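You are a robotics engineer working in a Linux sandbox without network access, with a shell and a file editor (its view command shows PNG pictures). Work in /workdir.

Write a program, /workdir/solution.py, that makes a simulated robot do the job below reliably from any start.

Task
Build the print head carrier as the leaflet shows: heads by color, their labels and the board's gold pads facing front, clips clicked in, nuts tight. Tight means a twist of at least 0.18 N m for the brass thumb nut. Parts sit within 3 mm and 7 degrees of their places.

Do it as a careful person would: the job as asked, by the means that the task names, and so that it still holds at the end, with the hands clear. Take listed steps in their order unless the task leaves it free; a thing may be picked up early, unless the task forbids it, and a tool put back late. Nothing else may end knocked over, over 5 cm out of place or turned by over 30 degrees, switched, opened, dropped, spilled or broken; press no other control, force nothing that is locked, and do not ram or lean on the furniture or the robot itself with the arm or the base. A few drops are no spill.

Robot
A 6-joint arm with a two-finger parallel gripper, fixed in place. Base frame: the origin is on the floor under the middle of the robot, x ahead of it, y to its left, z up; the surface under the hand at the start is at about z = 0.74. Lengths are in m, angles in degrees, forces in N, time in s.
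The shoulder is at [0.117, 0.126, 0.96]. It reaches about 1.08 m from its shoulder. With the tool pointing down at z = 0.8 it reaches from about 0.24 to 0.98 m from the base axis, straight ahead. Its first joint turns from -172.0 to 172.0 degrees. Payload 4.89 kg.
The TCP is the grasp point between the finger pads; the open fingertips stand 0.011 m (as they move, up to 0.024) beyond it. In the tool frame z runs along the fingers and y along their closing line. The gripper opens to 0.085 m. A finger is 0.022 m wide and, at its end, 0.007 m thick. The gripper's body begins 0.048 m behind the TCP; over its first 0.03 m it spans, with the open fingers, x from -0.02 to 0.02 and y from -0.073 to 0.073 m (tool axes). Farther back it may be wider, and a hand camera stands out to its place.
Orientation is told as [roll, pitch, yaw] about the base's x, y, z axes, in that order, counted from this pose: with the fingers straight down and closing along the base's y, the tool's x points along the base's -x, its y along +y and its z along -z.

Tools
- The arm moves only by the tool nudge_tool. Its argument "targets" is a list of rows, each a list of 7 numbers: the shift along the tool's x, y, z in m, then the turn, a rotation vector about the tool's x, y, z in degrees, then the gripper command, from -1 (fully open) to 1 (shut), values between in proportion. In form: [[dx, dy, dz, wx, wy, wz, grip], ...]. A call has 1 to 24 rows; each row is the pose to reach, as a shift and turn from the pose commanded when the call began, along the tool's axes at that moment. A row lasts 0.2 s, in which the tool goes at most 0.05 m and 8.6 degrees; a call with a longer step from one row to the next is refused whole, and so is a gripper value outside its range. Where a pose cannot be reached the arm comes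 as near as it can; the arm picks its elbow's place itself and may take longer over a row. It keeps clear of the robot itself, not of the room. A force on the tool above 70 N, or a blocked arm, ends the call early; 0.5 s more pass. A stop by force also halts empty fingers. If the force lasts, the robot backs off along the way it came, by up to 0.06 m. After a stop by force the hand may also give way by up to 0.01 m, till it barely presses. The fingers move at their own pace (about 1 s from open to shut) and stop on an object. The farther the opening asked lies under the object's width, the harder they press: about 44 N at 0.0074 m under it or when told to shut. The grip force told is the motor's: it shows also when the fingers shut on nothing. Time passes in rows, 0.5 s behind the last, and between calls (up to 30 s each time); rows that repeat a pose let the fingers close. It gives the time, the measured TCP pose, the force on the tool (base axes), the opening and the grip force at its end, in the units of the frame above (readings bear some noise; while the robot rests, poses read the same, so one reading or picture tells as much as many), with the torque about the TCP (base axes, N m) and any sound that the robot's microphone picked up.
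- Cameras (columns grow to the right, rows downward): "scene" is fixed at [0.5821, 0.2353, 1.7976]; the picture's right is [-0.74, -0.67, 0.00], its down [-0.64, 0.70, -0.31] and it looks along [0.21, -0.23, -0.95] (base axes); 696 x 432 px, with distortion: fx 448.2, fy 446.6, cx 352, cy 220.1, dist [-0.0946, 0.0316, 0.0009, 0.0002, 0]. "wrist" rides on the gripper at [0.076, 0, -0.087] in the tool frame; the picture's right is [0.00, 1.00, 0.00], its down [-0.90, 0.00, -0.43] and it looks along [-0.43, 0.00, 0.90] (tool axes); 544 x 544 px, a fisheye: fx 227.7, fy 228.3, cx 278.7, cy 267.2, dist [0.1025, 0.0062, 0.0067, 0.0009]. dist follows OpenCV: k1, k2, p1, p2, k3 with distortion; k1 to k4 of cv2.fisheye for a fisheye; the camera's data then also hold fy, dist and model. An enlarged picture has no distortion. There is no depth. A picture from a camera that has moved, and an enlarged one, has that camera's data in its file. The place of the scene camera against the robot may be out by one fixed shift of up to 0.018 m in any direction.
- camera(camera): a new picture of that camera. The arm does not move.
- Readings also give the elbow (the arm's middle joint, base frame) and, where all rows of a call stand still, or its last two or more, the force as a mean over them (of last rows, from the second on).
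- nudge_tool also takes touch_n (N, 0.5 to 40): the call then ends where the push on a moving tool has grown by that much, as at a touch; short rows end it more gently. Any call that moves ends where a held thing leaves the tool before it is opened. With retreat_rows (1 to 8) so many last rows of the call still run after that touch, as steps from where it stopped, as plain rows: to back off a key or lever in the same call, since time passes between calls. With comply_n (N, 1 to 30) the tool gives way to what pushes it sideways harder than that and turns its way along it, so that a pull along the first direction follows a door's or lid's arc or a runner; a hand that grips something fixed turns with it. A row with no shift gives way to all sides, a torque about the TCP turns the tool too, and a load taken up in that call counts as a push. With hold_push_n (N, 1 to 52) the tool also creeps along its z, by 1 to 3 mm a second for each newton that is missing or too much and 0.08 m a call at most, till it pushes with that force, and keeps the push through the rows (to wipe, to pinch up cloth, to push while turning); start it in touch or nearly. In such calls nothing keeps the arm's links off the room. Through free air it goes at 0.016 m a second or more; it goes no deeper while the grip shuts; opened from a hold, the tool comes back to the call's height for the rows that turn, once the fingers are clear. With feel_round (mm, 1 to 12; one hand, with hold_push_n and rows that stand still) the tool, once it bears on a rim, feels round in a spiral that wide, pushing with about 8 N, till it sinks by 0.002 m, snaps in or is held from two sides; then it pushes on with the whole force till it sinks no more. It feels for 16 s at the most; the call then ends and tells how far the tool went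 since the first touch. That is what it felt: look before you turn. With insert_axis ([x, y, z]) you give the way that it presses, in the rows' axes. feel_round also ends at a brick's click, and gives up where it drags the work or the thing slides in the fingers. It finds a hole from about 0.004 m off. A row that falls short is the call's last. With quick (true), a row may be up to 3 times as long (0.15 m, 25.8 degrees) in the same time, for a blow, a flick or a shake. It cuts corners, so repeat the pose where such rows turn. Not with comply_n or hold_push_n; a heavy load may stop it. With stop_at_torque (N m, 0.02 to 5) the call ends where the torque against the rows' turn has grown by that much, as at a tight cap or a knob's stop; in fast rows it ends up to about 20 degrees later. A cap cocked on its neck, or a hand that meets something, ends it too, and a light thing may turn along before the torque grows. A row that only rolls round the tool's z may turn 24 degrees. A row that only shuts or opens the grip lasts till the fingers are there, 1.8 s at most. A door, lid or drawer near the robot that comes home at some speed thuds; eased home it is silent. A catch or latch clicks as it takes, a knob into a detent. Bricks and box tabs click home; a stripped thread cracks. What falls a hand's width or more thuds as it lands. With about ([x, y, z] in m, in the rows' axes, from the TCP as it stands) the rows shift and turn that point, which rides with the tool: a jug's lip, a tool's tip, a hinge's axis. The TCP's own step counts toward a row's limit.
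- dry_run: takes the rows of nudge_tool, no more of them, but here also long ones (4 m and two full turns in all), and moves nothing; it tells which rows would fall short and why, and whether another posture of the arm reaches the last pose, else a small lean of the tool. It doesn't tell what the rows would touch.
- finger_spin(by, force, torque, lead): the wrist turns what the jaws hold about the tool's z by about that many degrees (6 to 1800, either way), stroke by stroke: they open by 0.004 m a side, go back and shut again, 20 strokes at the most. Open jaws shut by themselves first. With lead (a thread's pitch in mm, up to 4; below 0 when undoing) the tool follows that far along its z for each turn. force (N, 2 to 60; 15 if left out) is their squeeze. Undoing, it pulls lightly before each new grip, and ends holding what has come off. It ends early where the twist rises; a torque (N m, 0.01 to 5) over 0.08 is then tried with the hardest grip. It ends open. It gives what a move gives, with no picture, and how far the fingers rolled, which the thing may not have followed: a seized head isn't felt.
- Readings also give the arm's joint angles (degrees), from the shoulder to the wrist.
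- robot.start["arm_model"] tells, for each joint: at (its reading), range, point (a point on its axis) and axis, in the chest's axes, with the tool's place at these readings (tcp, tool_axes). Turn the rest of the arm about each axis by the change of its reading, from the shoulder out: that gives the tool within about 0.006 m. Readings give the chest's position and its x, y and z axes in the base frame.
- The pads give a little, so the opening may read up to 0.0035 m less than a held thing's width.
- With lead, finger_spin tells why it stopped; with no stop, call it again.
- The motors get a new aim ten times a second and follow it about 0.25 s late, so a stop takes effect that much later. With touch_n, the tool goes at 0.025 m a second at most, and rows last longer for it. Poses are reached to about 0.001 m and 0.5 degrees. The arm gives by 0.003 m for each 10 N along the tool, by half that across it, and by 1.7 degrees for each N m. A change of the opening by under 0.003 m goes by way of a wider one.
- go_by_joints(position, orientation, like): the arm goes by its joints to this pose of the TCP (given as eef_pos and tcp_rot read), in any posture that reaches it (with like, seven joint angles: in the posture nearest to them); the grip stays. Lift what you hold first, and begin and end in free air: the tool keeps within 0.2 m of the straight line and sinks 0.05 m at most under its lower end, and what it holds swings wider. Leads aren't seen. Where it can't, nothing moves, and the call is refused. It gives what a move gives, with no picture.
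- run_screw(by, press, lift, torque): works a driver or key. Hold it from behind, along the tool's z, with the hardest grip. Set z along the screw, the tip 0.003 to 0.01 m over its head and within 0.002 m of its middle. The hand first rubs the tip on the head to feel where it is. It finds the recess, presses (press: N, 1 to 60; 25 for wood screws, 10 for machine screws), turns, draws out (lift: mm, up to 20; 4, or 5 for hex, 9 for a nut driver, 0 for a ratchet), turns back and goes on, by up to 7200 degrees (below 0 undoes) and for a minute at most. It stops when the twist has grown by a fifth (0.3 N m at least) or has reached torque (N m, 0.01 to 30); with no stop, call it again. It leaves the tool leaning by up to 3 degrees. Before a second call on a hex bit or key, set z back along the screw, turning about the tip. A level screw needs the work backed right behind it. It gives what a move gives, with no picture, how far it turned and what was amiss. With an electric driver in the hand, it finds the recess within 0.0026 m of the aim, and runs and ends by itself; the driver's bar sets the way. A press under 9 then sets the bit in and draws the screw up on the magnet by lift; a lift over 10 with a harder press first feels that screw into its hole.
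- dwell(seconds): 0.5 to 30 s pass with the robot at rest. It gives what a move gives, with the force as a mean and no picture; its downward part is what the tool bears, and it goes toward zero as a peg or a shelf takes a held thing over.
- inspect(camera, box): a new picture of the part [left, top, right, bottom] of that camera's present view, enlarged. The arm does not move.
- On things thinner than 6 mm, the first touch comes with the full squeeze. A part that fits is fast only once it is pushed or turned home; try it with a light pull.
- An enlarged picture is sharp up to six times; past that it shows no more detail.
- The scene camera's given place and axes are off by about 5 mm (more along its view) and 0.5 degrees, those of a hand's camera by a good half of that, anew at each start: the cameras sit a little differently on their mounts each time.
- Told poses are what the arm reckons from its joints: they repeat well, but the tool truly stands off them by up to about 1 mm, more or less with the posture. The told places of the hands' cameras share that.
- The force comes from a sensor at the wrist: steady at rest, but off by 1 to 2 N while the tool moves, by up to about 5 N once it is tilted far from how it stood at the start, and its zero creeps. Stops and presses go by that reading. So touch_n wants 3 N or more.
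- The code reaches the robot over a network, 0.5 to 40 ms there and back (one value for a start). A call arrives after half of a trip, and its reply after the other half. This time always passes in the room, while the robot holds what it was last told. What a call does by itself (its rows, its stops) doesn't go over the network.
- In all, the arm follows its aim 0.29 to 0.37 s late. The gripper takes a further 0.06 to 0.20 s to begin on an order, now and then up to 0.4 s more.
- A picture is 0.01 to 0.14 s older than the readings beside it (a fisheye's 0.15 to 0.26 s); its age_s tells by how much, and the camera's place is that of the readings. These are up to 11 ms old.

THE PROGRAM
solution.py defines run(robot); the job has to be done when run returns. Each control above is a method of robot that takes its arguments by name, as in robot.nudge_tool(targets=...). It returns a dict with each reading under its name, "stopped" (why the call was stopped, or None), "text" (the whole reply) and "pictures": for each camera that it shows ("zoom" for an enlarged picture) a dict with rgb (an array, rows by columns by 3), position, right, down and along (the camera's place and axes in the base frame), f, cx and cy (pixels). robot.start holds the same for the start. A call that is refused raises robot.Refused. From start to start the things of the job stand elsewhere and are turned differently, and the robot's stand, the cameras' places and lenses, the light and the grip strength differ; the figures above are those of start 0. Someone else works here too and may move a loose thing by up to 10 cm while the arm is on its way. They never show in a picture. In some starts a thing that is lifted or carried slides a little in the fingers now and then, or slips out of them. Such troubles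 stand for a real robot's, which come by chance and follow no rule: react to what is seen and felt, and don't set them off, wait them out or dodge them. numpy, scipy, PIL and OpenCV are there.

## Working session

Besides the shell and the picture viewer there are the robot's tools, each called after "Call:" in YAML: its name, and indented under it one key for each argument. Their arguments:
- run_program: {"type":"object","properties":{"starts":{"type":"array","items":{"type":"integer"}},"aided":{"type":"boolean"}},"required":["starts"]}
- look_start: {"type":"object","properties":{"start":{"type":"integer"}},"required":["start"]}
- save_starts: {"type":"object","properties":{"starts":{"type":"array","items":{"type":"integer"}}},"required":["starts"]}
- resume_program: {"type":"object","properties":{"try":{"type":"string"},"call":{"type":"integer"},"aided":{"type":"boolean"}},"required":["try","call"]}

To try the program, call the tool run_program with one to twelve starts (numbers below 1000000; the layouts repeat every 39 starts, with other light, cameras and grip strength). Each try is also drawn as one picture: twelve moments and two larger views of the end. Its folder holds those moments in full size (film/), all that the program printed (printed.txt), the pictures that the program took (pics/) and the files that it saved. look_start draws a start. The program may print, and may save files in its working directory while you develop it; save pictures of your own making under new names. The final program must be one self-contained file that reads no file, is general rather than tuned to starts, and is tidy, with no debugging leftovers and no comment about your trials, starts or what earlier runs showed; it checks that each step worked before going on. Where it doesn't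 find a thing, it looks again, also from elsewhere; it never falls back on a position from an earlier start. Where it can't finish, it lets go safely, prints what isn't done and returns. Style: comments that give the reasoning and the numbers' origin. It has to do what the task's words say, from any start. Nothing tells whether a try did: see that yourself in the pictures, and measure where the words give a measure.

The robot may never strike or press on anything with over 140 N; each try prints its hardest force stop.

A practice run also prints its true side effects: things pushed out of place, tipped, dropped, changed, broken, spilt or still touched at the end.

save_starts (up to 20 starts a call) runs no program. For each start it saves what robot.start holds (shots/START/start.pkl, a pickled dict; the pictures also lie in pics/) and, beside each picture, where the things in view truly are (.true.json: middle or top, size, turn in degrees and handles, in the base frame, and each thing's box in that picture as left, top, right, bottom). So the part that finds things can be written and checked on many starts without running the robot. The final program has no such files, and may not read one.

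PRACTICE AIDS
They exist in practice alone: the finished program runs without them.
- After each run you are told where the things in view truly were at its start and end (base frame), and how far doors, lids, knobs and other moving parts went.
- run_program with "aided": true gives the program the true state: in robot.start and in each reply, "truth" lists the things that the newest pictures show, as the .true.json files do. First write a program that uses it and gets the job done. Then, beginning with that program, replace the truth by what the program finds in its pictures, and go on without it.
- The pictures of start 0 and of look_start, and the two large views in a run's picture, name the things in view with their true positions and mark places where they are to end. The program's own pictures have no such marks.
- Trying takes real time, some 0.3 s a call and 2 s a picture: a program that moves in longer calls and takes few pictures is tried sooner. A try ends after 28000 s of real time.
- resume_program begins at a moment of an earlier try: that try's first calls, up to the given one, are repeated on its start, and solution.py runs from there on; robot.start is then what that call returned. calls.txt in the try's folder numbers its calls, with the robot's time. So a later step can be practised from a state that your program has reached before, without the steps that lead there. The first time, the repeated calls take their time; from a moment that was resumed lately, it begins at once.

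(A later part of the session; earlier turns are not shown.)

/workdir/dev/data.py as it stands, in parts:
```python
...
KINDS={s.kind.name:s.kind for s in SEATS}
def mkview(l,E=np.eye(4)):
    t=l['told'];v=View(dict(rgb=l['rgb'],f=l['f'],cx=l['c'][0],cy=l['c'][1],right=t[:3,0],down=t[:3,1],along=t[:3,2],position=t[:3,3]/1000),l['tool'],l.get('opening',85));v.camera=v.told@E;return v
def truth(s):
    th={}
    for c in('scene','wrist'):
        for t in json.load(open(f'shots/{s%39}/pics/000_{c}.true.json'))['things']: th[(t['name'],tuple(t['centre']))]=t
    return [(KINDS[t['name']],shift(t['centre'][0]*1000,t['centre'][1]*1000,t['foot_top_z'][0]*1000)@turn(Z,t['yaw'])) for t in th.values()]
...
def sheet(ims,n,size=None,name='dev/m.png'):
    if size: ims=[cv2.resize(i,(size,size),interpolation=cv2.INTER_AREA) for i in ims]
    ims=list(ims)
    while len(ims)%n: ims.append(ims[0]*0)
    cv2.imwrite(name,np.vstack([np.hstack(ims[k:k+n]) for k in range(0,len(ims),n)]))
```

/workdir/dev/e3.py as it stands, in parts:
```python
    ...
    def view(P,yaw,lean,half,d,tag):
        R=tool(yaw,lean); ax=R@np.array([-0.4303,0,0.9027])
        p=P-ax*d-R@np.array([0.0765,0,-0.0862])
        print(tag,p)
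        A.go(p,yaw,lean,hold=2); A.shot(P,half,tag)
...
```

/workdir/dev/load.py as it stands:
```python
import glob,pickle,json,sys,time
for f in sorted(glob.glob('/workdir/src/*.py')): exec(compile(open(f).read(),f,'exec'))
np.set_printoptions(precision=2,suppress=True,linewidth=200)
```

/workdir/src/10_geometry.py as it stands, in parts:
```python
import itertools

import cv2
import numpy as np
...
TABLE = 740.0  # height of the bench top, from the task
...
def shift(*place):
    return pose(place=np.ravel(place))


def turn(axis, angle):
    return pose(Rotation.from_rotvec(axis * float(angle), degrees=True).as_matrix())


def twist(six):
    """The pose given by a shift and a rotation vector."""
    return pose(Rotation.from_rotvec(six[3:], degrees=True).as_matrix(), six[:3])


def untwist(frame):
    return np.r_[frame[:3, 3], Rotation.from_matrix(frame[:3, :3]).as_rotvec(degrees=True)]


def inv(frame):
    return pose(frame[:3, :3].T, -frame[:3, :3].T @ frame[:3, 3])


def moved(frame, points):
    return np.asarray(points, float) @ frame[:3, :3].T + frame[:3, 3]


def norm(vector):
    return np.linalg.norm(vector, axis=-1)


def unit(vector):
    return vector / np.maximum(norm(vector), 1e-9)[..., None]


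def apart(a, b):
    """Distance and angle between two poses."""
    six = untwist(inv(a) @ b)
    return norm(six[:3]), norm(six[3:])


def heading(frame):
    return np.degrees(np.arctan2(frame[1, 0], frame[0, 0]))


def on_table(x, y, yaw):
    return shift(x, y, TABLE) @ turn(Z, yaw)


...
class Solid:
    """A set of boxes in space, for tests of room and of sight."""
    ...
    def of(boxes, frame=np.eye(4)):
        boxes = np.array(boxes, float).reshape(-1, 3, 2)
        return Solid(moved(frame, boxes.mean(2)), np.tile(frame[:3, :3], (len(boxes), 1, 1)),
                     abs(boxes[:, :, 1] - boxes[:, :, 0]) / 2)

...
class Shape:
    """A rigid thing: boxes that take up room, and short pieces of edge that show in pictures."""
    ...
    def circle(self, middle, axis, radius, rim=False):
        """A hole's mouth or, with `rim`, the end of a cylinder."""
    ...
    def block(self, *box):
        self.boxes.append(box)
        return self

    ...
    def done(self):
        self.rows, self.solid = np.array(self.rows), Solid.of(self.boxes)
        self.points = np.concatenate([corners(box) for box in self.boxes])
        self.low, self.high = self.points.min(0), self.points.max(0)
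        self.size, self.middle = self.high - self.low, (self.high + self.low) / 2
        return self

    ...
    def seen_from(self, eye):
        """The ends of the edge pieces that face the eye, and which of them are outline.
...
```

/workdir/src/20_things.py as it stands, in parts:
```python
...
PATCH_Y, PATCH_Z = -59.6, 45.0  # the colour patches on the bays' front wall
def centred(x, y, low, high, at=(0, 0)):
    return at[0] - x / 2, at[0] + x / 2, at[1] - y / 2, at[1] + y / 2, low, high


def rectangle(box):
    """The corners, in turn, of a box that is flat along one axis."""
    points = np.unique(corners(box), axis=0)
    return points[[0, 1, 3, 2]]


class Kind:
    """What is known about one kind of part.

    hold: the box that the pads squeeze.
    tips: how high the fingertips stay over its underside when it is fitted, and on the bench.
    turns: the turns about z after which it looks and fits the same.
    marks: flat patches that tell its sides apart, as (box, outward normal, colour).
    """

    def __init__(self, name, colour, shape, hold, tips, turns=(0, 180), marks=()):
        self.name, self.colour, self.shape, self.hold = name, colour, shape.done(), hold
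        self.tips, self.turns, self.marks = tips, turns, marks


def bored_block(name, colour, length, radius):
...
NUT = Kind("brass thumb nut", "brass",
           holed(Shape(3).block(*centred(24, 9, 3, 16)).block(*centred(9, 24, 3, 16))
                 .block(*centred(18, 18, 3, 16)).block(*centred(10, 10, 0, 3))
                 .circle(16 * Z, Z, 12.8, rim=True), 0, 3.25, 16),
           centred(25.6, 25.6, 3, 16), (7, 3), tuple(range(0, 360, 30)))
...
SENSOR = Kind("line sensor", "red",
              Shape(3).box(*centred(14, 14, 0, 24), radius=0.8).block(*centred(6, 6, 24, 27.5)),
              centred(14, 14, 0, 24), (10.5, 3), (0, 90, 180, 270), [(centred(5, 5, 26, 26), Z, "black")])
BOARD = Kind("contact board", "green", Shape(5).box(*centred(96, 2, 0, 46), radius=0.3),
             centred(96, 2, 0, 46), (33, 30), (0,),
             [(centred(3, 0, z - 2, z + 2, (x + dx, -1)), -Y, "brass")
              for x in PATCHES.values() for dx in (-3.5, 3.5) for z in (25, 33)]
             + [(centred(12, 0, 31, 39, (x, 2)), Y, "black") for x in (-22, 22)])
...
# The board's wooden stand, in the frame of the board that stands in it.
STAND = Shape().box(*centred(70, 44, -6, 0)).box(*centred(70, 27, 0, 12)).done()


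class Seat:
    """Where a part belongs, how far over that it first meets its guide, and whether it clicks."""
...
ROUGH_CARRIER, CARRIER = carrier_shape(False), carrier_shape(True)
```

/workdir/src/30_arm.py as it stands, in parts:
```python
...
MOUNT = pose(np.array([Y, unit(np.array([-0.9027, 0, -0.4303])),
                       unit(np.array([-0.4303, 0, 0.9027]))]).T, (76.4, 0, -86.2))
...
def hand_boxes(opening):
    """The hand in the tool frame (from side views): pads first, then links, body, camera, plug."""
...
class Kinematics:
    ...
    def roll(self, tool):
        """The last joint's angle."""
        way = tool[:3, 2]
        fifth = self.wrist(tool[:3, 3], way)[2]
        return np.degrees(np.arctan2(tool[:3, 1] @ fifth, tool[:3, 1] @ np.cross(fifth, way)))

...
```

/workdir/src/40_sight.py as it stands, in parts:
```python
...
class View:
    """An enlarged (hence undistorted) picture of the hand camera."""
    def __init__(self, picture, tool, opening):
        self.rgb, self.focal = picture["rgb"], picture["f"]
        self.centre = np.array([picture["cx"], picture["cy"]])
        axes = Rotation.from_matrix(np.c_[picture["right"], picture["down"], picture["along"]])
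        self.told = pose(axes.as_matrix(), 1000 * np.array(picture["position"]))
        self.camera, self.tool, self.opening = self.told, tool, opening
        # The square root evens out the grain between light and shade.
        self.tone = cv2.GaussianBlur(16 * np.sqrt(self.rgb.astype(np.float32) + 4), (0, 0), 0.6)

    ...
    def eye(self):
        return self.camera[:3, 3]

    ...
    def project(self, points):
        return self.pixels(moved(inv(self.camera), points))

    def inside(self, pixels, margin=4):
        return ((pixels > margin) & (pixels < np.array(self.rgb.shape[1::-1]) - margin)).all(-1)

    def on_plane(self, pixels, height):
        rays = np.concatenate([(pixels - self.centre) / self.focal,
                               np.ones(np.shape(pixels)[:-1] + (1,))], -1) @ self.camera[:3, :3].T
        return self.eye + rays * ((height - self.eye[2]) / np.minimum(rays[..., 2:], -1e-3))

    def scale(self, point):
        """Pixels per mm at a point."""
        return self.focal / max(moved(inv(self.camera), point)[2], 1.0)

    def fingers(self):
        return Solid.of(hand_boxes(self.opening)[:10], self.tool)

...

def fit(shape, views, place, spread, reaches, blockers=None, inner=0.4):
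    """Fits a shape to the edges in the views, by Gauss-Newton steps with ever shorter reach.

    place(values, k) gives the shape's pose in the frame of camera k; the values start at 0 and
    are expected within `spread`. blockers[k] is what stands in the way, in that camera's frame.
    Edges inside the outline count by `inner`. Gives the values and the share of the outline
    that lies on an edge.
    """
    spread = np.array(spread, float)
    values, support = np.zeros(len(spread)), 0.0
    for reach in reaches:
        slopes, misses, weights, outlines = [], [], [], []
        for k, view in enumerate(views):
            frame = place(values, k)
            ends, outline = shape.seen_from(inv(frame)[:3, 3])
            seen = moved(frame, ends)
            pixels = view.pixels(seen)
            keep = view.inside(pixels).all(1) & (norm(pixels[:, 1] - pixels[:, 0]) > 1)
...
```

View /workdir/dev/m.png

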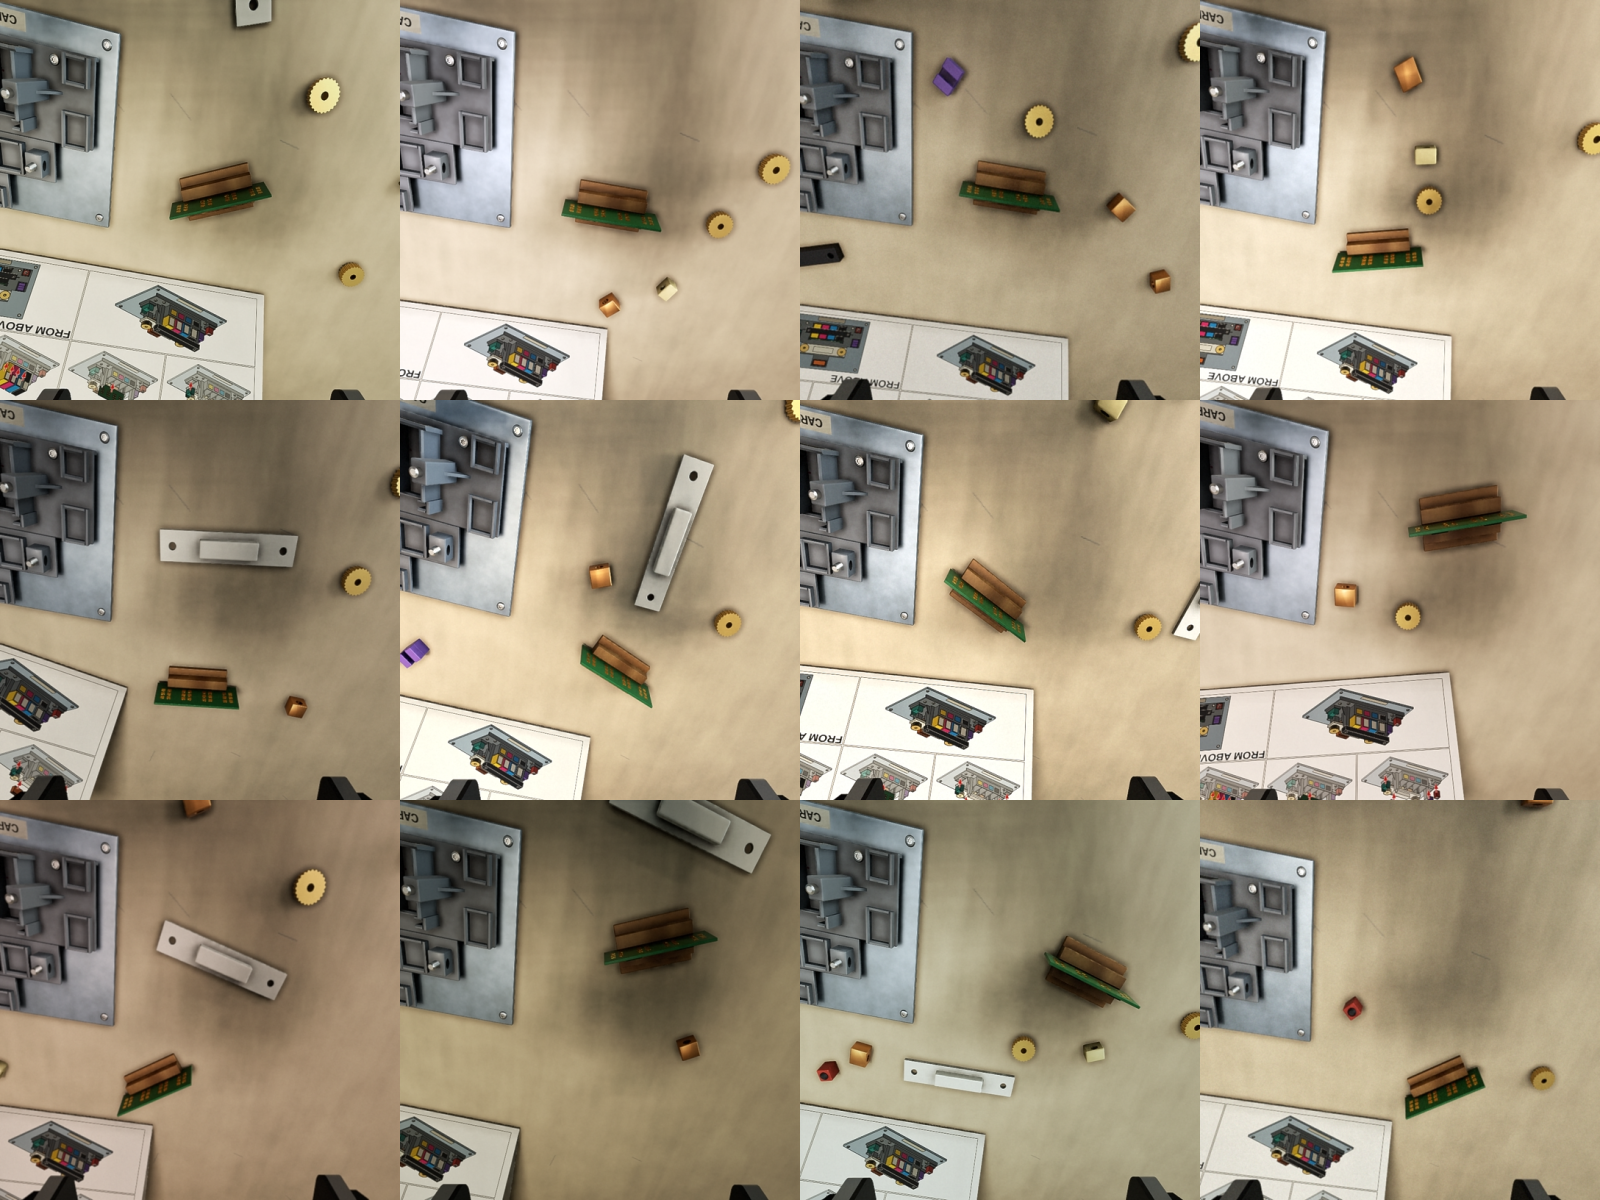

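View /workdir/dev/m0.png

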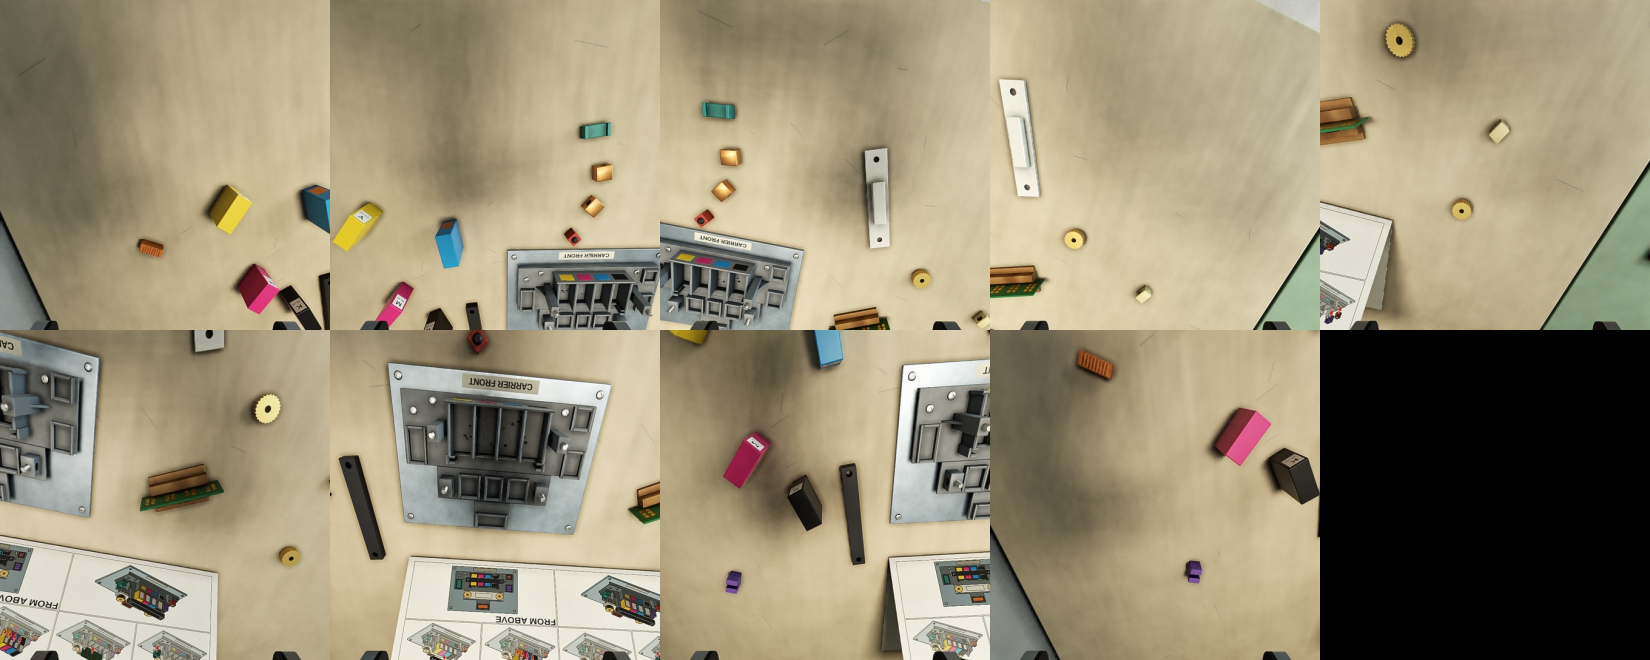

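```bash
cd /workdir; python3 - <<'E'
import re
s=open('src/40_sight.py').read()
old=s[s.index('    def fingers(self):'):s.index('def fit(')]
new='''    def cover(self, shape, frame, origin=(0, 0), size=None):
        """A mask of the pixels that a shape takes up, in the picture or a part of it."""
        mask = np.zeros(self.rgb.shape[:2] if size is None else size, np.uint8)
        for box in (self.project(moved(frame, shape.points)) - origin).reshape(-1, 8, 2):
            hull = cv2.convexHull(np.int32(8 * np.clip(box, -3000, 3000)))
            cv2.fillConvexPoly(mask, hull, 1, shift=3)
        return mask

    @cached_property
    def tints(self):
        """Per pixel, log red/green, log green/blue and log brightness, less the bench's nearby.

        Taken against the bench, they hardly depend on the lamp, the camera or the arm's shadow.
        """
        red, green, blue = cv2.split(np.log(cv2.GaussianBlur(self.rgb + np.float32(12), (0, 0), 0.8)))
        raw = np.dstack([red - green, green - blue, (red + green + blue) / 3])
        small = raw[::4, ::4]
        even = norm(small - cv2.blur(small, (5, 5))) < 0.04
        tan = even & (small[..., 0] > -0.06) & (small[..., 0] < 0.35) & (abs(small[..., 1] - 0.3) < 0.22)
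        usual = np.median(small[tan] if tan.any() else small.reshape(-1, 3), axis=0)
        bench = np.float32(even & (abs(small - usual) < [0.05, 0.12, 0.9]).all(-1))[..., None]
        sums = np.dstack([small * bench, bench])
        sums = cv2.GaussianBlur(sums, (0, 0), 3) + 0.03 * cv2.GaussianBlur(sums, (0, 0), 12)
        sums += 1e-4 * np.append(usual, 1).astype(np.float32)
        return raw - cv2.resize(sums[..., :3] / sums[..., 3:], raw.shape[1::-1])

    def slopes(self, ends, reach):
        """The contrast across pieces of edge (two pixels each), up to `reach` pixels aside.

        Colours are averaged along the piece first, which brings faint edges out of the grain.
        """
        along = ends[:, 1] - ends[:, 0]
        normal = unit(np.c_[-along[:, 1], along[:, 0]])
        offsets = np.arange(-np.ceil(reach) - 2, np.ceil(reach) + 2.1, 0.5)
        grid = (ends[:, 0, None, None] + np.linspace(0, 1, 8)[:, None, None] * along[:, None, None]
                + offsets[:, None] * normal[:, None, None]).astype(np.float32)
        colours = cv2.remap(self.tone, grid.reshape(len(ends), -1, 2), None, cv2.INTER_LINEAR,
                            borderMode=cv2.BORDER_REPLICATE).reshape(len(ends), 8, -1, 3).mean(1)
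        return offsets, normal, 2 * norm(gaussian_filter1d(colours, 1.0, axis=1, order=1))

    def edges(self, ends, reach):
        """For each piece, the likeliest edge's pixel, the piece's normal and a weight up to 1."""
        offsets, normal, slope = self.slopes(ends, reach)
        peak = (slope >= np.roll(slope, 1, 1)) & (slope > np.roll(slope, -1, 1))
        # Beyond a clear contrast, nearness counts for more than strength.
        merit = (peak * np.minimum(slope, 12 + 0.1 * slope) * np.exp(-(offsets / reach) ** 2)
                 * (abs(offsets) <= reach))
        best, rows = np.clip(merit.argmax(1), 1, len(offsets) - 2), np.arange(len(ends))
        before, at, after = (slope[rows, best + k] for k in (-1, 0, 1))
        found = offsets[best] + 0.25 * (before - after) / np.minimum(before - 2 * at + after, -1e-6)
        weight = (merit.max(1) > 0) * np.clip((at - 2) / 8, 0, 1)  # the grain's slope is about 2
        return ends.mean(1) + found[:, None] * normal, normal, weight

    def slide(self, shape, frame, reach):
        """The level shift, up to about `reach` mm, that lays most of a shape's edges on edges."""
        middle = moved(frame, shape.middle)
        ends = self.project(moved(frame, shape.seen_from(moved(inv(frame), self.eye))[0]))
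        ends, reach = ends[self.inside(ends).all(1)], reach * self.scale(middle)
        if not len(ends):
            return np.zeros(3)
        offsets, normal, slope = self.slopes(ends, reach)
        slope = gaussian_filter1d(np.minimum(slope, 12), 2.0, axis=1)
        steps = np.array(list(itertools.product(np.linspace(-reach, reach, 41), repeat=2)))
        steps = steps[norm(steps) <= reach]
        merit = slope[np.arange(len(ends)), np.int32(2 * (steps @ normal.T - offsets[0]) + 0.5)]
        return self.on_plane(self.project(middle) + steps[merit.sum(1).argmax()], middle[2]) - middle


'''
s=s.replace(old,new)
s=s.replace("def fit(shape, views, place, spread, reaches, blockers=None, inner=0.4):","def fit(shape, views, place, spread, reaches, blockers=None, inner=0.4, start=0.0):")
s=s.replace("the values start at 0 and\n    are expected within `spread`.","the values are expected\n    within `spread` of 0.")
s=s.replace("values, support = np.zeros(len(spread)), 0.0","values, support = np.zeros(len(spread)) + start, 0.0")
open('src/40_sight.py','w').write(s)
s=open('src/10_geometry.py').read()
s=s.replace("import itertools\n","import itertools\nfrom functools import cached_property\n")
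open('src/10_geometry.py','w').write(s)
E
cat > dev/recal.py <<'E'
exec(open('dev/data.py').read())
for f in sorted(glob.glob('runs/009_*/log.pkl')):
    D=pickle.load(open(f,'rb'));V=[mkview(l) for l in D['log'] if l['tag'] in('cal','lookout')]
    C=on_table(D['C'][0,3]+2,D['C'][1,3]-2,-90.3);n=len(V)
    def fr(v): return C@twist([v[0],v[1],0,0,0,v[2]])
    def place(v,k): return inv(V[k].told@twist(v[3:9]))@shift(v[9+3*k:12+3*k])@fr(v)
    B=[Solid.of(hand_boxes(85)[:11],inv(MOUNT)) for v in V]
    sp=[9,9,3,4,4,4,.25,.25,.25]+[.5]*3+[.3]*3*(n-1)
    v=np.r_[np.zeros(9),np.ravel([w.slide(ROUGH_CARRIER,C,14) for w in V])]
    v,s=fit(ROUGH_CARRIER,V,place,sp,[3,3,2,1.5,1],B,1,v)
    v,s=fit(CARRIER,V,place,sp,[.7,.6,.5],B,1,v)
    D['C'],D['E']=fr(v),twist(v[3:9]);print(f,D['C'][:2,3],round(heading(D['C']),2),v[3:9],round(s,2),v[9:].std().round(2))
    pickle.dump(D,open(f.replace('log.pkl','log2.pkl'),'wb'))
E
python3 dev/recal.py
cat > dev/col.py <<'E'
exec(open('dev/data.py').read())
S={};rng=np.random.default_rng(0)
for f in sorted(glob.glob('runs/*/log2.pkl')):
    s=int(f.split('start')[1].split('/')[0]);D=pickle.load(open(f,'rb'));T=truth(s)
    for l in D['log']:
        if l['tag']!='survey': continue
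        v=mkview(l,D['E']);t=v.tints
        things=[(k.colour,k.shape,F) for k,F in T]+[('wood',STAND,F) for k,F in T if k is BOARD]
        M=[v.cover(sh,F) if moved(inv(v.camera),F[:3,3])[2]>100 else np.zeros((544,544),np.uint8) for c,sh,F in things];tot=sum(cv2.dilate(m,np.ones((3,3))) for m in M)
        for (c,sh,F),m in zip(things,M):
            m=(cv2.erode(m,np.ones((4,4)))>0)&((tot==1)|(c=='green'));m[520:]=0
            if c=='green': m&=t[...,0]<-0.2
            if m.sum()>30: p=t[m];S.setdefault(c,[]).append(p[rng.integers(len(p),size=300)])
        P=moved(inv(D['C']),v.on_plane(np.dstack(np.meshgrid(np.arange(544.),np.arange(544.))),TABLE))
        m=(abs(P[...,0])<590)&(P[...,1]>-390)&((P[...,1]<90)|((abs(P[...,0])>380)&(P[...,1]<330)))&(cv2.dilate(tot+v.cover(CARRIER,D['C']),np.ones((7,7)))==0);m[520:]=0
        p=t[m];S.setdefault('bench',[]).append(p[rng.integers(len(p),size=3000)])
pickle.dump(S,open('dev/col.pkl','wb'))
im=np.full((800,1600,3),255,np.uint8)
cols=dict(bench=(128,128,128),bronze=(30,100,200),felt=(120,220,200),white=(255,200,200),green=(0,140,0),brass=(0,170,200),purple=(200,0,130),red=(0,0,200),teal=(130,130,0),orange=(0,120,255),black=(0,0,0),cyan=(255,170,0),magenta=(160,0,255),yellow=(0,230,255),wood=(30,60,100))
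for c,p in S.items():
    p=np.concatenate(p);print(c,len(p),np.median(p,0),p.std(0),np.percentile(p[:,2],[5,95]))
    for q in p[rng.integers(len(p),size=2500)]:
        for x,y in((400+q[0]*250,400-q[1]*250),(1200+q[1]*250,250-q[2]*250)):
            cv2.circle(im,(int(x),int(y)),1,cols[c],-1)
cv2.imwrite('dev/m.png',im)
E
python3 dev/col.py
```

```text
runs/009_start1/log.pkl [808.85 115.36] -90.15 [-0.37 -1.17  1.91  0.18  0.   -0.  ] 0.87 0.39
runs/009_start10/log.pkl [808.53 116.43] -89.73 [-3.39  1.87 -4.95  0.2   0.35  0.12] 0.87 0.34
runs/009_start11/log.pkl [758.59 114.3 ] -90.22 [-1.58 -1.2   0.32  0.26 -0.11  0.25] 0.88 0.3
runs/009_start12/log.pkl [809.49  64.46] -89.97 [ 1.07  1.5  -7.13  0.1   0.18  0.21] 0.81 0.28
runs/009_start13/log.pkl [860.08 114.22] -90.44 [ 1.9  -0.17  2.07  0.26 -0.55  0.26] 0.85 0.81
runs/009_start14/log.pkl [808.77 115.78] -89.64 [-0.65  2.57 -0.48  0.38 -0.03 -0.14] 0.86 0.57
runs/009_start2/log.pkl [809.72  64.81] -90.03 [ 0.56 -2.15  2.89  0.07 -0.06  0.02] 0.89 0.33
runs/009_start3/log.pkl [808.95  14.31] -90.08 [ 1.24  0.05 -3.89 -0.26  0.23 -0.1 ] 0.83 0.3
runs/009_start4/log.pkl [808.6 115.2] -90.07 [-2.09 -2.31 -3.39 -0.09 -0.05  0.18] 0.86 0.43
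runs/009_start5/log.pkl [707.73  14.63] -89.92 [ 3.63  0.68 -2.96 -0.14  0.26  0.04] 0.8 0.25
runs/009_start6/log.pkl [758.84  65.25] -90.32 [ 2.57  2.   -0.51 -0.03 -0.01  0.08] 0.87 0.35
runs/009_start7/log.pkl [708.56 164.54] -89.85 [-3.37  2.12  0.61  0.23  0.22 -0.09] 0.85 0.22
orange 9600 [ 0.49  0.47 -0.58] [0.11 0.14 0.39] [-1.46 -0.27]
black 23700 [-0.01 -0.1  -1.32] [0.08 0.13 0.52] [-2.11 -0.31]
cyan 11700 [-0.7  -0.4  -0.52] [0.45 0.21 0.43] [-1.38  0.01]
magenta 12900 [ 1.   -0.57 -0.61] [0.34 0.33 0.42] [-1.37 -0.09]
yellow 13500 [ 0.05  0.98 -0.23] [0.1  0.35 0.35] [-1.03  0.14]
bench 324000 [0. 0. 0.] [0.01 0.01 0.05] [-0.04  0.03]
bronze 16800 [ 0.29  0.37 -0.49] [0.12 0.12 0.42] [-1.15  0.14]
red 10500 [ 0.7  -0.01 -1.06] [0.3  0.11 0.43] [-1.82 -0.44]
teal 10200 [-0.75 -0.1  -0.63] [0.22 0.07 0.4 ] [-1.6  -0.31]
felt 9600 [-0.02  0.11  0.06] [0.05 0.11 0.5 ] [-1.21  0.21]
white 12000 [-0.07 -0.13  0.22] [0.03 0.04 0.3 ] [-0.55  0.38]
brass 23100 [ 0.07  0.37 -0.12] [0.08 0.13 0.48] [-0.99  0.46]
wood 14400 [ 0.28  0.32 -0.73] [0.07 0.11 0.34] [-1.5  -0.43]
green 13200 [-0.56  0.48 -1.29] [0.19 0.12 0.38] [-1.93 -0.69]
purple 9900 [ 0.21 -0.71 -0.66] [0.07 0.2  0.47] [-1.57 -0.16]
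```

View /workdir/dev/m.png

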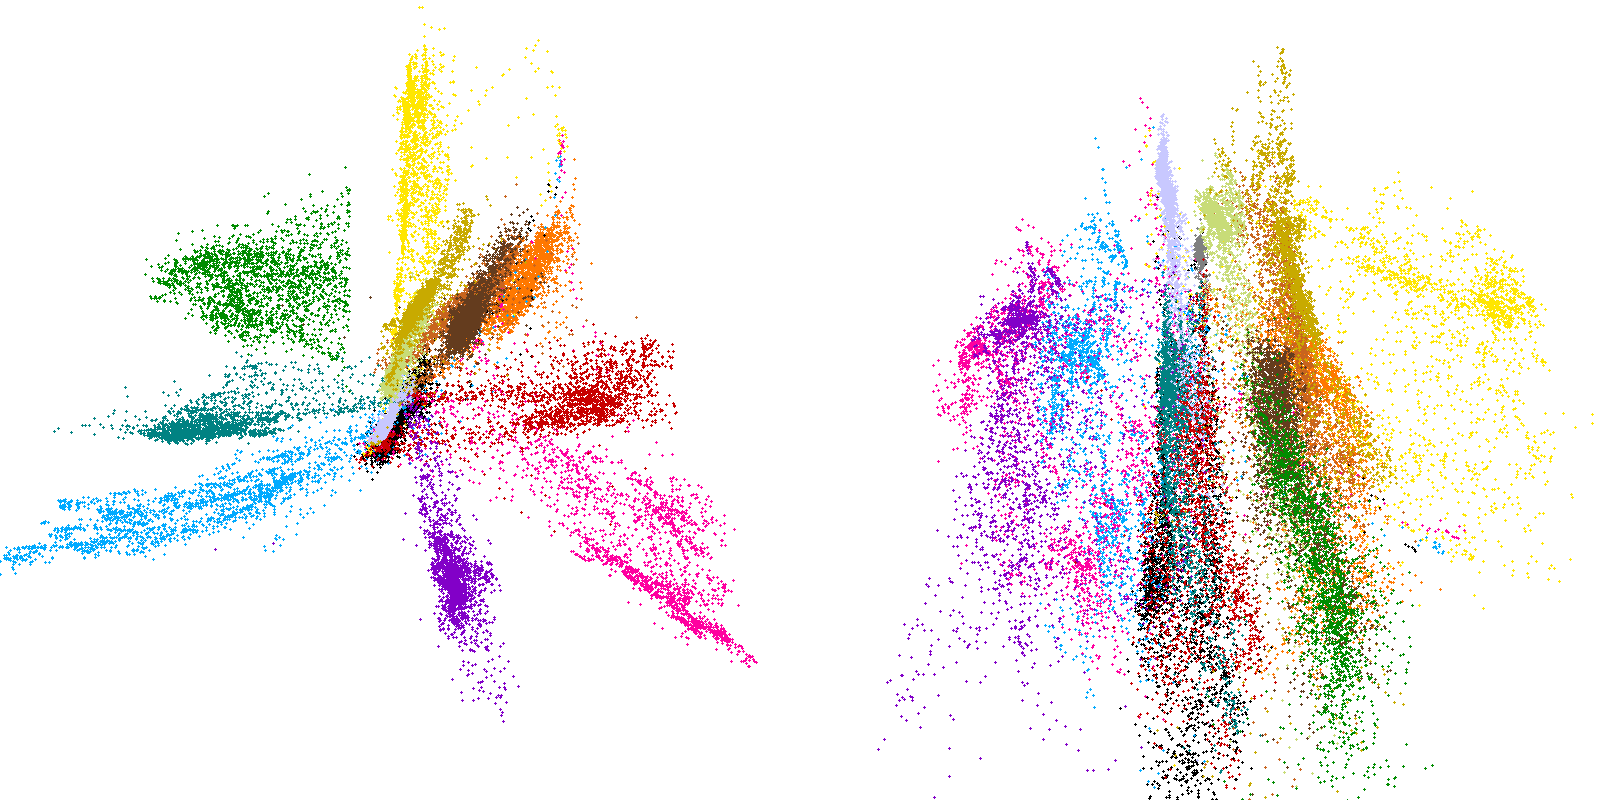

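```bash
cd /workdir; python3 - <<'E'
s=open('src/20_things.py').read()
s=s.replace('''    def __init__(self, name, colour, shape, hold, tips, turns=(0, 180), marks=()):
        self.name, self.colour, self.shape, self.hold = name, colour, shape.done(), hold
        self.tips, self.turns, self.marks = tips, turns, marks
''','''    def __init__(self, name, colour, shape, hold, tips, turns=(0, 180), marks=()):
        self.name, self.colour, self.shape, self.hold = name, colour, shape.done(), hold
        self.tips, self.turns, self.marks = tips, turns, marks
        self.upright = Rest(np.eye(4), self.shape, (colour,))
''')
s=s.replace('''class Kind:
''','''class Rest:
    """A way for a part to rest: its pose on the bench at yaw 0, and how it then looks."""

    def __init__(self, frame, shape, colours):
        self.frame, self.shape, self.colours = frame, shape, colours


class Kind:
''')
s=s.replace('''STAND = Shape().box(*centred(70, 44, -6, 0)).box(*centred(70, 27, 0, 12)).done()
''','''STAND = Shape().box(*centred(70, 44, -6, 0)).box(*centred(70, 27, 0, 12)).done()
BOARD.upright = Rest(shift(0, 0, 6), Shape(5).box(*BOARD.hold, radius=0.3).box(*STAND.boxes[0], radius=1)
                     .box(*STAND.boxes[1], radius=1, foot=False).done(), ("green", "wood"))
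''')
open('src/20_things.py','w').write(s)
E
cat > src/50_spot.py <<'E'
# ---------------------------------------------------------------------------
# Finding things on the bench
# ---------------------------------------------------------------------------

# Colours in terms of View.tints: the hue (the angle of the first two tints) and its spread,
# the range of saturation (their length), and the range of brightness.
COLOURS = {
    "red": (0, 16, 0.25, 9, -9, 9), "orange": (42, 9, 0.42, 9, -9, 9),
    "wood": (49, 13, 0.18, 0.85, -9, 0), "bronze": (53, 14, 0.15, 0.9, -9, 9),
    "brass": (76, 16, 0.17, 0.9, -9, 9), "yellow": (86, 13, 0.42, 9, -9, 9),
    "felt": (96, 32, 0.055, 0.36, -9, 9), "green": (138, 20, 0.2, 9, -9, 9),
    "teal": (187, 10, 0.25, 9, -9, 9), "cyan": (210, 13, 0.28, 9, -9, 9),
    "white": (240, 28, 0.055, 0.33, -0.6, 9), "purple": (287, 15, 0.28, 9, -9, 9),
    "magenta": (331, 15, 0.35, 9, -9, 9), "black": (0, 999, 0.001, 0.33, -9, -0.7),
    "hole": (0, 999, 0.001, 9, -9, -0.9)}


def likeness(view, *colours):
    """How well each pixel has one of the colours, from 0 to 1."""
    a, b, light = cv2.split(view.tints)
    saturation, hue = cv2.cartToPolar(a, b, angleInDegrees=True)
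    maps = []
    for middle, spread, least, most, darkest, brightest in (COLOURS[c] for c in colours):
        off = (hue - middle + 180) % 360 - 180
        within = np.minimum.reduce([2 * (saturation / least - 1), 3 * (1 - saturation / most),
                                    2 * (light - darkest), 2 * (brightest - light)])
        maps.append(np.exp(-0.5 * (off / spread) ** 4) * np.clip(within + 0.5, 0, 1))
    return np.max(maps, axis=0)


def level(values):
    """A shift along the bench and a turn about its normal."""
    return twist([values[0], values[1], 0, 0, 0, values[2]])


class Part:
    """A part as it was seen: `spot` is its place and yaw on the bench."""

    def __init__(self, kind, rest, spot, merit=1.0):
        self.kind, self.rest, self.spot, self.merit = kind, rest, spot, merit

    @property
    def frame(self):
        return self.spot @ self.rest.frame

    @property
    def middle(self):
        return moved(self.frame, self.kind.shape.middle)

    @property
    def solid(self):
        return self.rest.shape.at(self.frame)

    def outline(self, view, colour, yaws, reach):
        """Moves, by up to `reach` mm and one of the yaws, to where it covers most of its colour."""
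        scale, pixel = view.scale(self.middle), view.project(self.middle)
        shrink = min(1.0, 45 / (scale * norm(self.rest.shape.size)))  # a coarse match will do
        half, slack = int(scale * norm(self.rest.shape.size) * 0.75), int(scale * reach)
        corner = np.round(pixel) - half
        grid = np.float32([[shrink, 0, shrink * (slack - corner[0])],
                           [0, shrink, shrink * (slack - corner[1])]])
        window = cv2.warpAffine(cv2.GaussianBlur(colour, (0, 0), 0.4 / shrink) - 0.35, grid,
                                (int(2 * shrink * (half + slack)) + 1,) * 2)
        best = (-np.inf,)
        for yaw in yaws:
            mask = view.cover(self.rest.shape, self.spot @ turn(Z, yaw) @ self.rest.frame, corner,
                              (2 * half, 2 * half))
            mask = cv2.resize(np.float32(mask), None, None, shrink, shrink, cv2.INTER_AREA)
            _, score, _, at = cv2.minMaxLoc(cv2.matchTemplate(window, mask, cv2.TM_CCORR))
            best = max(best, (score, yaw, at))
        found = view.on_plane(pixel + np.array(best[2]) / shrink - slack, self.middle[2])
        self.spot = shift(found - self.middle) @ self.spot @ turn(Z, best[1])

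    def settle(self, view, colour, blockers):
        """Fits the edges, and rates the result by them and by the colour inside and around."""
        inverse, grain = inv(view.camera), max(1.0, 2 / view.scale(self.middle))
        values, support = fit(self.rest.shape, [view],
                              lambda v, _: inverse @ self.spot @ level(v) @ self.rest.frame,
                              [3, 3, 10], grain * np.array([2.5, 2, 1.5, 1, 0.7, 0.5]), [blockers])
        self.spot = self.spot @ level(values)
        inside = view.cover(self.rest.shape, self.frame)
        width = 2 * int(3 * view.scale(self.middle)) + 1
        around = cv2.dilate(inside, np.ones((width, width), np.uint8)) - inside
        shown = view.inside(view.project(moved(self.frame, self.rest.shape.points)), 0).mean()
        self.merit = shown * support * max(0.0, cv2.mean(colour, inside)[0] - cv2.mean(colour, around)[0]) ** 0.5


def spot_parts(view, kind, rests, allowed):
    """The places in a view, among the allowed pixels, that may hold a part of this kind."""
    found = []
    for rest in rests:
        colour = likeness(view, *rest.colours)
        heat = cv2.GaussianBlur(colour * allowed, (0, 0), 5)
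        length = max(rest.shape.size)
        for _ in range(5):
            _, warmth, _, pixel = cv2.minMaxLoc(heat)
            if warmth < 0.25:
                break
            height = moved(rest.frame, rest.shape.middle)[2]
            part = Part(kind, rest, on_table(*view.on_plane(np.array(pixel), TABLE + height)[:2], 0))
            step = 400 / max(length, 40)
            part.outline(view, colour * allowed, np.arange(0, 180, 2 * step), length / 2)
            part.outline(view, colour * allowed, np.arange(-1.5, 1.6, 0.5) * step, 5)
            part.settle(view, colour, view.hand)
            found.append(part)
            heat *= cv2.dilate(view.cover(rest.shape, part.frame), np.ones((9, 9), np.uint8)) == 0
            cv2.circle(heat, pixel, 12, 0, -1)
    return found


E
python3 - <<'E'
s=open('/workdir/src/40_sight.py').read()
s=s.replace('''        self.camera, self.tool, self.opening = self.told, tool, opening
''','''        self.camera, self.tool, self.opening = self.told, tool, opening
        self.hand = Solid.of(hand_boxes(opening)[:11], inv(MOUNT))
''')
open('/workdir/src/40_sight.py','w').write(s)
E
cat > dev/det.py <<'E'
exec(open('dev/data.py').read())
good={};bad={}
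for f in sorted(glob.glob('runs/*/log2.pkl')):
    s=int(f.split('start')[1].split('/')[0]);D=pickle.load(open(f,'rb'));T=truth(s);found=[];t0=time.time()
    for l in D['log']:
        if l['tag']!='survey': continue
        v=mkview(l,D['E'])
        P=moved(inv(D['C']),v.on_plane(np.dstack(np.meshgrid(np.arange(544.),np.arange(544.))),TABLE))
        ok=((abs(P[...,0])<600)&(P[...,1]>-400)&(P[...,1]<400)&(v.cover(CARRIER,D['C'])==0));ok[525:]=0
        w=(likeness(v,'white')>0.5).astype(np.uint8)*(P[...,1]>60)*ok
        n,lab,st,_=cv2.connectedComponentsWithStats(cv2.morphologyEx(w.astype(np.uint8),cv2.MORPH_CLOSE,np.ones((5,5))))
        ok=ok.astype(np.uint8)
        for i in range(1,n):
            if st[i,4]>9000: cv2.fillConvexPoly(ok,cv2.convexHull(np.argwhere(lab==i)[:,::-1]),0)
        for k in KINDS.values(): found+=spot_parts(v,k,[k.upright],ok)
    out=[]
    for k,F in T:
        c=[p for p in found if p.kind is k and norm(p.frame[:2,3]-F[:2,3])<6]
        if not c: out.append(('MISS',k.name));continue
        p=max(c,key=lambda p:p.merit);per=90 if k is SENSOR else 180
        dy=0 if k is NUT else (heading(p.frame)-heading(F)+per/2)%per-per/2
        good.setdefault(k.name,[]).append(round(p.merit,2))
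        if abs(dy)>4 or norm(p.frame[:2,3]-F[:2,3])>2: out.append((k.name,round(dy),round(norm(p.frame[:2,3]-F[:2,3]),1),round(p.merit,2)))
    for k in KINDS.values():
        c=[p.merit for p in found if p.kind is k and all(norm(p.frame[:2,3]-F[:2,3])>6 for kk,F in T if kk is k)]
        bad.setdefault(k.name,[]).append(round(max(c+[0]),2))
    print(s,round(time.time()-t0,1),len(found),out)
for k in good: print(k,'good',np.sort(good[k])[:5],'bad',np.sort(bad[k])[-5:])
E
python3 dev/det.py
```

```text
1 10.1 264 []
10 11.3 271 [('oil felt', -1, np.float64(2.5), np.float64(0.61)), ('brass thumb nut', 0, np.float64(2.6), np.float64(0.9)), ('brass thumb nut', 0, np.float64(2.8), np.float64(0.92)), ('belt anchor', -1, np.float64(2.7), np.float64(0.88)), ('black print head', 0, np.float64(2.4), np.float64(0.73))]
11 11.6 299 [('line sensor', -2, np.float64(2.8), np.float64(0.89)), ('cable clamp', 1, np.float64(2.5), np.float64(0.92)), ('yellow print head', 0, np.float64(2.0), np.float64(0.95))]
12 10.4 275 []
13 10.6 270 []
14 11.4 271 [('rod bearing', 1, np.float64(2.3), np.float64(0.92)), ('oil felt', 0, np.float64(2.1), np.float64(0.79)), ('bearing cover', 0, np.float64(2.6), np.float64(0.9)), ('brass thumb nut', 0, np.float64(2.2), np.float64(0.91))]
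2 11.2 264 []
3 12.8 285 []
4 11.0 276 [('rod bearing', 89, np.float64(1.0), np.float64(0.57)), ('rod bearing', 0, np.float64(2.1), np.float64(0.71))]
5 10.6 244 [('contact board', 0, np.float64(2.9), np.float64(0.83)), ('brass thumb nut', 0, np.float64(2.3), np.float64(0.89)), ('line sensor', 1, np.float64(2.9), np.float64(0.88)), ('belt anchor', 0, np.float64(2.1), np.float64(0.9))]
6 10.9 258 [('cyan print head', 0, np.float64(2.0), np.float64(0.93))]
7 12.0 283 [('line sensor', 0, np.float64(2.1), np.float64(0.8)), ('yellow print head', 0, np.float64(2.3), np.float64(0.93)), ('latch bar', 0, np.float64(2.8), np.float64(0.92))]
rod bearing good [0.57 0.7  0.7  0.71 0.75] bad [0.58 0.58 0.59 0.62 0.65]
oil felt good [0.54 0.61 0.64 0.64 0.71] bad [0.36 0.36 0.37 0.38 0.44]
bearing cover good [0.75 0.76 0.81 0.88 0.9 ] bad [0.26 0.31 0.4  0.43 0.5 ]
contact board good [0.72 0.79 0.79 0.82 0.82] bad [0.11 0.14 0.14 0.14 0.18]
brass thumb nut good [0.76 0.85 0.86 0.87 0.88] bad [0.35 0.36 0.37 0.4  0.41]
encoder fork good [0.81 0.82 0.84 0.9  0.91] bad [0.   0.   0.   0.16 0.16]
line sensor good [0.78 0.8  0.84 0.85 0.87] bad [0.24 0.25 0.3  0.3  0.38]
cable clamp good [0.83 0.84 0.88 0.88 0.9 ] bad [0.03 0.08 0.18 0.21 0.34]
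belt anchor good [0.8  0.83 0.85 0.88 0.88] bad [0.28 0.31 0.31 0.32 0.34]
black print head good [0.59 0.67 0.68 0.69 0.7 ] bad [0.41 0.41 0.46 0.53 0.67]
cyan print head good [0.78 0.85 0.85 0.86 0.89] bad [0.   0.03 0.04 0.12 0.25]
magenta print head good [0.84 0.87 0.89 0.9  0.91] bad [0.11 0.12 0.13 0.14 0.17]
yellow print head good [0.8  0.82 0.89 0.89 0.91] bad [0.09 0.11 0.11 0.13 0.21]
latch bar good [0.64 0.85 0.9  0.91 0.92] bad [0.41 0.44 0.65 0.65 0.75]
```

```bash
cd /workdir; python3 - <<'E'
s=open('src/50_spot.py').read()
s+='''def mark_score(view, kind, frame):
    """Above 0 where the marks that should face the camera are there, weighed by area in mm2."""
    score, eye = 0.0, moved(inv(frame), view.eye)
    for box, normal, colour in kind.marks:
        points = rectangle(box)
        pixels = view.project(moved(frame, points))
        if normal @ unit(eye - points[0]) > 0.12 and view.inside(pixels).all():
            mask = cv2.fillConvexPoly(np.zeros(view.rgb.shape[:2], np.uint8), np.int32(pixels), 1)
            score += (cv2.mean(likeness(view, colour), mask)[0] - 0.35) * mask.sum()
    return score / view.scale(frame[:3, 3]) ** 2


def spot_carrier(view):
    """The carrier's pose, from a cyan and a magenta patch side by side and then from its edges."""
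    patches = []
    for colour in ("cyan", "magenta"):
        _, _, stats, middles = cv2.connectedComponentsWithStats(np.uint8(likeness(view, colour) > 0.4))
        patches.append(view.on_plane(middles[1:][stats[1:, 4] > 12], TABLE + PATCH_Z))
    best, least = None, 0.6
    for cyan, magenta in itertools.product(*patches):
        x, y, _ = magenta - cyan
        if abs(np.hypot(x, y) - 24) > 5:
            continue
        for off in (0, -4, 4):  # two patches give the yaw to some degrees only
            guess = (on_table(*(cyan + magenta)[:2] / 2, np.degrees(np.arctan2(y, x)) + off)
                     @ shift(0, -PATCH_Y, 0))
            values, support = fit(ROUGH_CARRIER, [view],
                                  lambda v, _: inv(view.camera) @ guess @ level(v) @ shift(0, 0, v[3]),
                                  [5, 5, 4, 3], [8, 6, 4, 3, 2, 1.5], inner=1)
            if support > least:
                best, least = guess @ level(values), support
    return best


def calibrate(views, carrier):
    """The carrier's pose and the camera's error on its mount, from views at different yaws.

    As the hand turns, the mount's error turns with it while the carrier stays; that tells the
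    two apart. Each view may also be off by the arm's own error, some tenths of a mm.
    """
    def place(v, k):
        return inv(views[k].told @ twist(v[3:9])) @ shift(v[9 + 3 * k:12 + 3 * k]) @ carrier @ level(v)

    spread, blockers = [9, 9, 3] + [4] * 3 + [0.25] * 3 + [0.3] * 3 * len(views), [v.hand for v in views]
    values = np.r_[np.zeros(9), np.ravel([v.slide(ROUGH_CARRIER, carrier, 14) for v in views])]
    values, _ = fit(ROUGH_CARRIER, views, place, spread, [3, 3, 2, 1.5, 1], blockers, 1, values)
    values, support = fit(CARRIER, views, place, spread, [0.7, 0.6, 0.5], blockers, 1, values)
    dbg("calibrate", values[:9], support, values[9:].reshape(-1, 3).T)  #DBG
    return carrier @ level(values), twist(values[3:9]), support


def spot_leaflet(views, carrier):
    """The middle and yaw of the leaflet's foot: the longest straight border of white behind the carrier."""
    points = []
    for view in views:
        white = np.argwhere(likeness(view, "white")[::3, ::3] > 0.5)[:, ::-1] * 3.0
        points.append(moved(inv(carrier), view.on_plane(white, TABLE)))
    points = np.concatenate(points)
    points = points[(points[:, 1] > 88) & (points[:, 1] < 420) & (abs(points[:, 0]) < 500)]
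    points = np.unique(np.round(points / 5), axis=0) * 5  # once per 5 mm, however many views saw it
    best, least = None, 80
    for yaw in range(-40, 41):
        x, y, _ = moved(turn(Z, -yaw), points).T
        before = np.cumsum(np.histogram(y, np.arange(0, 450, 2))[0])
        jump = before[16:] - 2 * before[8:-8] + before[:-16]
        if jump.max() > least:
            least, foot = jump.max(), 2 * jump.argmax() + 18
            along = np.sort(x[(y > foot) & (y < foot + 60)])
            counts = np.searchsorted(along, along + LEAFLET_WIDTH) - np.arange(len(along))
            along = along[counts.argmax():][:counts.max()]
            best = carrier @ turn(Z, yaw) @ shift((along[0] + along[-1]) / 2, foot, 0)
    return best


'''
open('src/50_spot.py','w').write(s)
s=open('src/20_things.py').read()
s+='''# The leaflet leans back by 35 degrees or more; it is given 30, and 15 mm to spare at each side.
LEAFLET_WIDTH = 432
LEAFLET = Shape().block(-231, 231, -3, 30, -10, 310).block(-231, 231, 20, 140, 0, 100).done()
LEAFLET_LEAN = turn(X, -30)
# The carrier is screwed to the middle of the bench, which has a wall along its right edge.
BENCH = (-610, 610, -400, 420)
WALL = (BENCH[1] - 10, 900, -900, 900, -100, 1200)


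'''
open('src/20_things.py','w').write(s)
E
cat > dev/t4.py <<'E'
exec(open('dev/data.py').read())
def dbg(*a): pass
ims=[]
for f in sorted(glob.glob('runs/*/log2.pkl')):
    D=pickle.load(open(f,'rb'));V=[mkview(l,D['E']) for l in D['log'] if l['tag']=='survey']
    c=spot_carrier(mkview(D['log'][0]));F=spot_leaflet(V,D['C']);print(f,None if c is None else untwist(inv(D['C'])@c),untwist(inv(D['C'])@F))
    v=V[5];im=v.rgb[...,::-1].copy();m=v.cover(LEAFLET,F@LEAFLET_LEAN);im[m>0,0]//=2
    ims.append(im)
sheet(ims,6,270)
E
python3 dev/t4.py
```

```text
runs/009_start1/log2.pkl [-0.3  -0.72  0.    0.    0.    0.04] [-100.  140.    0.    0.    0.    0.]
runs/009_start10/log2.pkl [-0.73  1.97  0.    0.    0.   -0.  ] [-58.55 154.29   0.     0.     0.     4.  ]
runs/009_start11/log2.pkl [-1.63  1.18  0.    0.    0.    0.27] [-76.04 167.53   0.     0.     0.    16.  ]
runs/009_start12/log2.pkl [2.11 3.03 0.   0.   0.   0.14] [ 40. 220.   0.   0.   0.   0.]
runs/009_start13/log2.pkl [-2.38 -2.44  0.    0.    0.    0.4 ] [ 77.52 210.23   0.     0.     0.    -3.  ]
runs/009_start14/log2.pkl [-2.39 -0.91  0.    0.    0.   -0.21] [ -5. 220.   0.   0.   0.   0.]
runs/009_start2/log2.pkl [ 0.05 -0.75  0.    0.    0.    0.06] [-35. 210.   0.   0.   0.   0.]
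runs/009_start3/log2.pkl [ 2.23 -0.1   0.    0.    0.   -0.15] [-120.  220.    0.    0.    0.    0.]
runs/009_start4/log2.pkl [-2.73  2.13  0.    0.    0.    0.24] [-95. 220.   0.   0.   0.   0.]
runs/009_start5/log2.pkl [ 5.46 -0.41  0.    0.    0.   -0.13] [-10. 180.   0.   0.   0.   0.]
runs/009_start6/log2.pkl [ 2.69 -2.29  0.    0.    0.    0.1 ] [ 64.78 121.18   0.     0.     0.   -12.  ]
runs/009_start7/log2.pkl [-2.64 -0.37  0.    0.    0.   -0.02] [-25. 220.   0.   0.   0.   0.]
```

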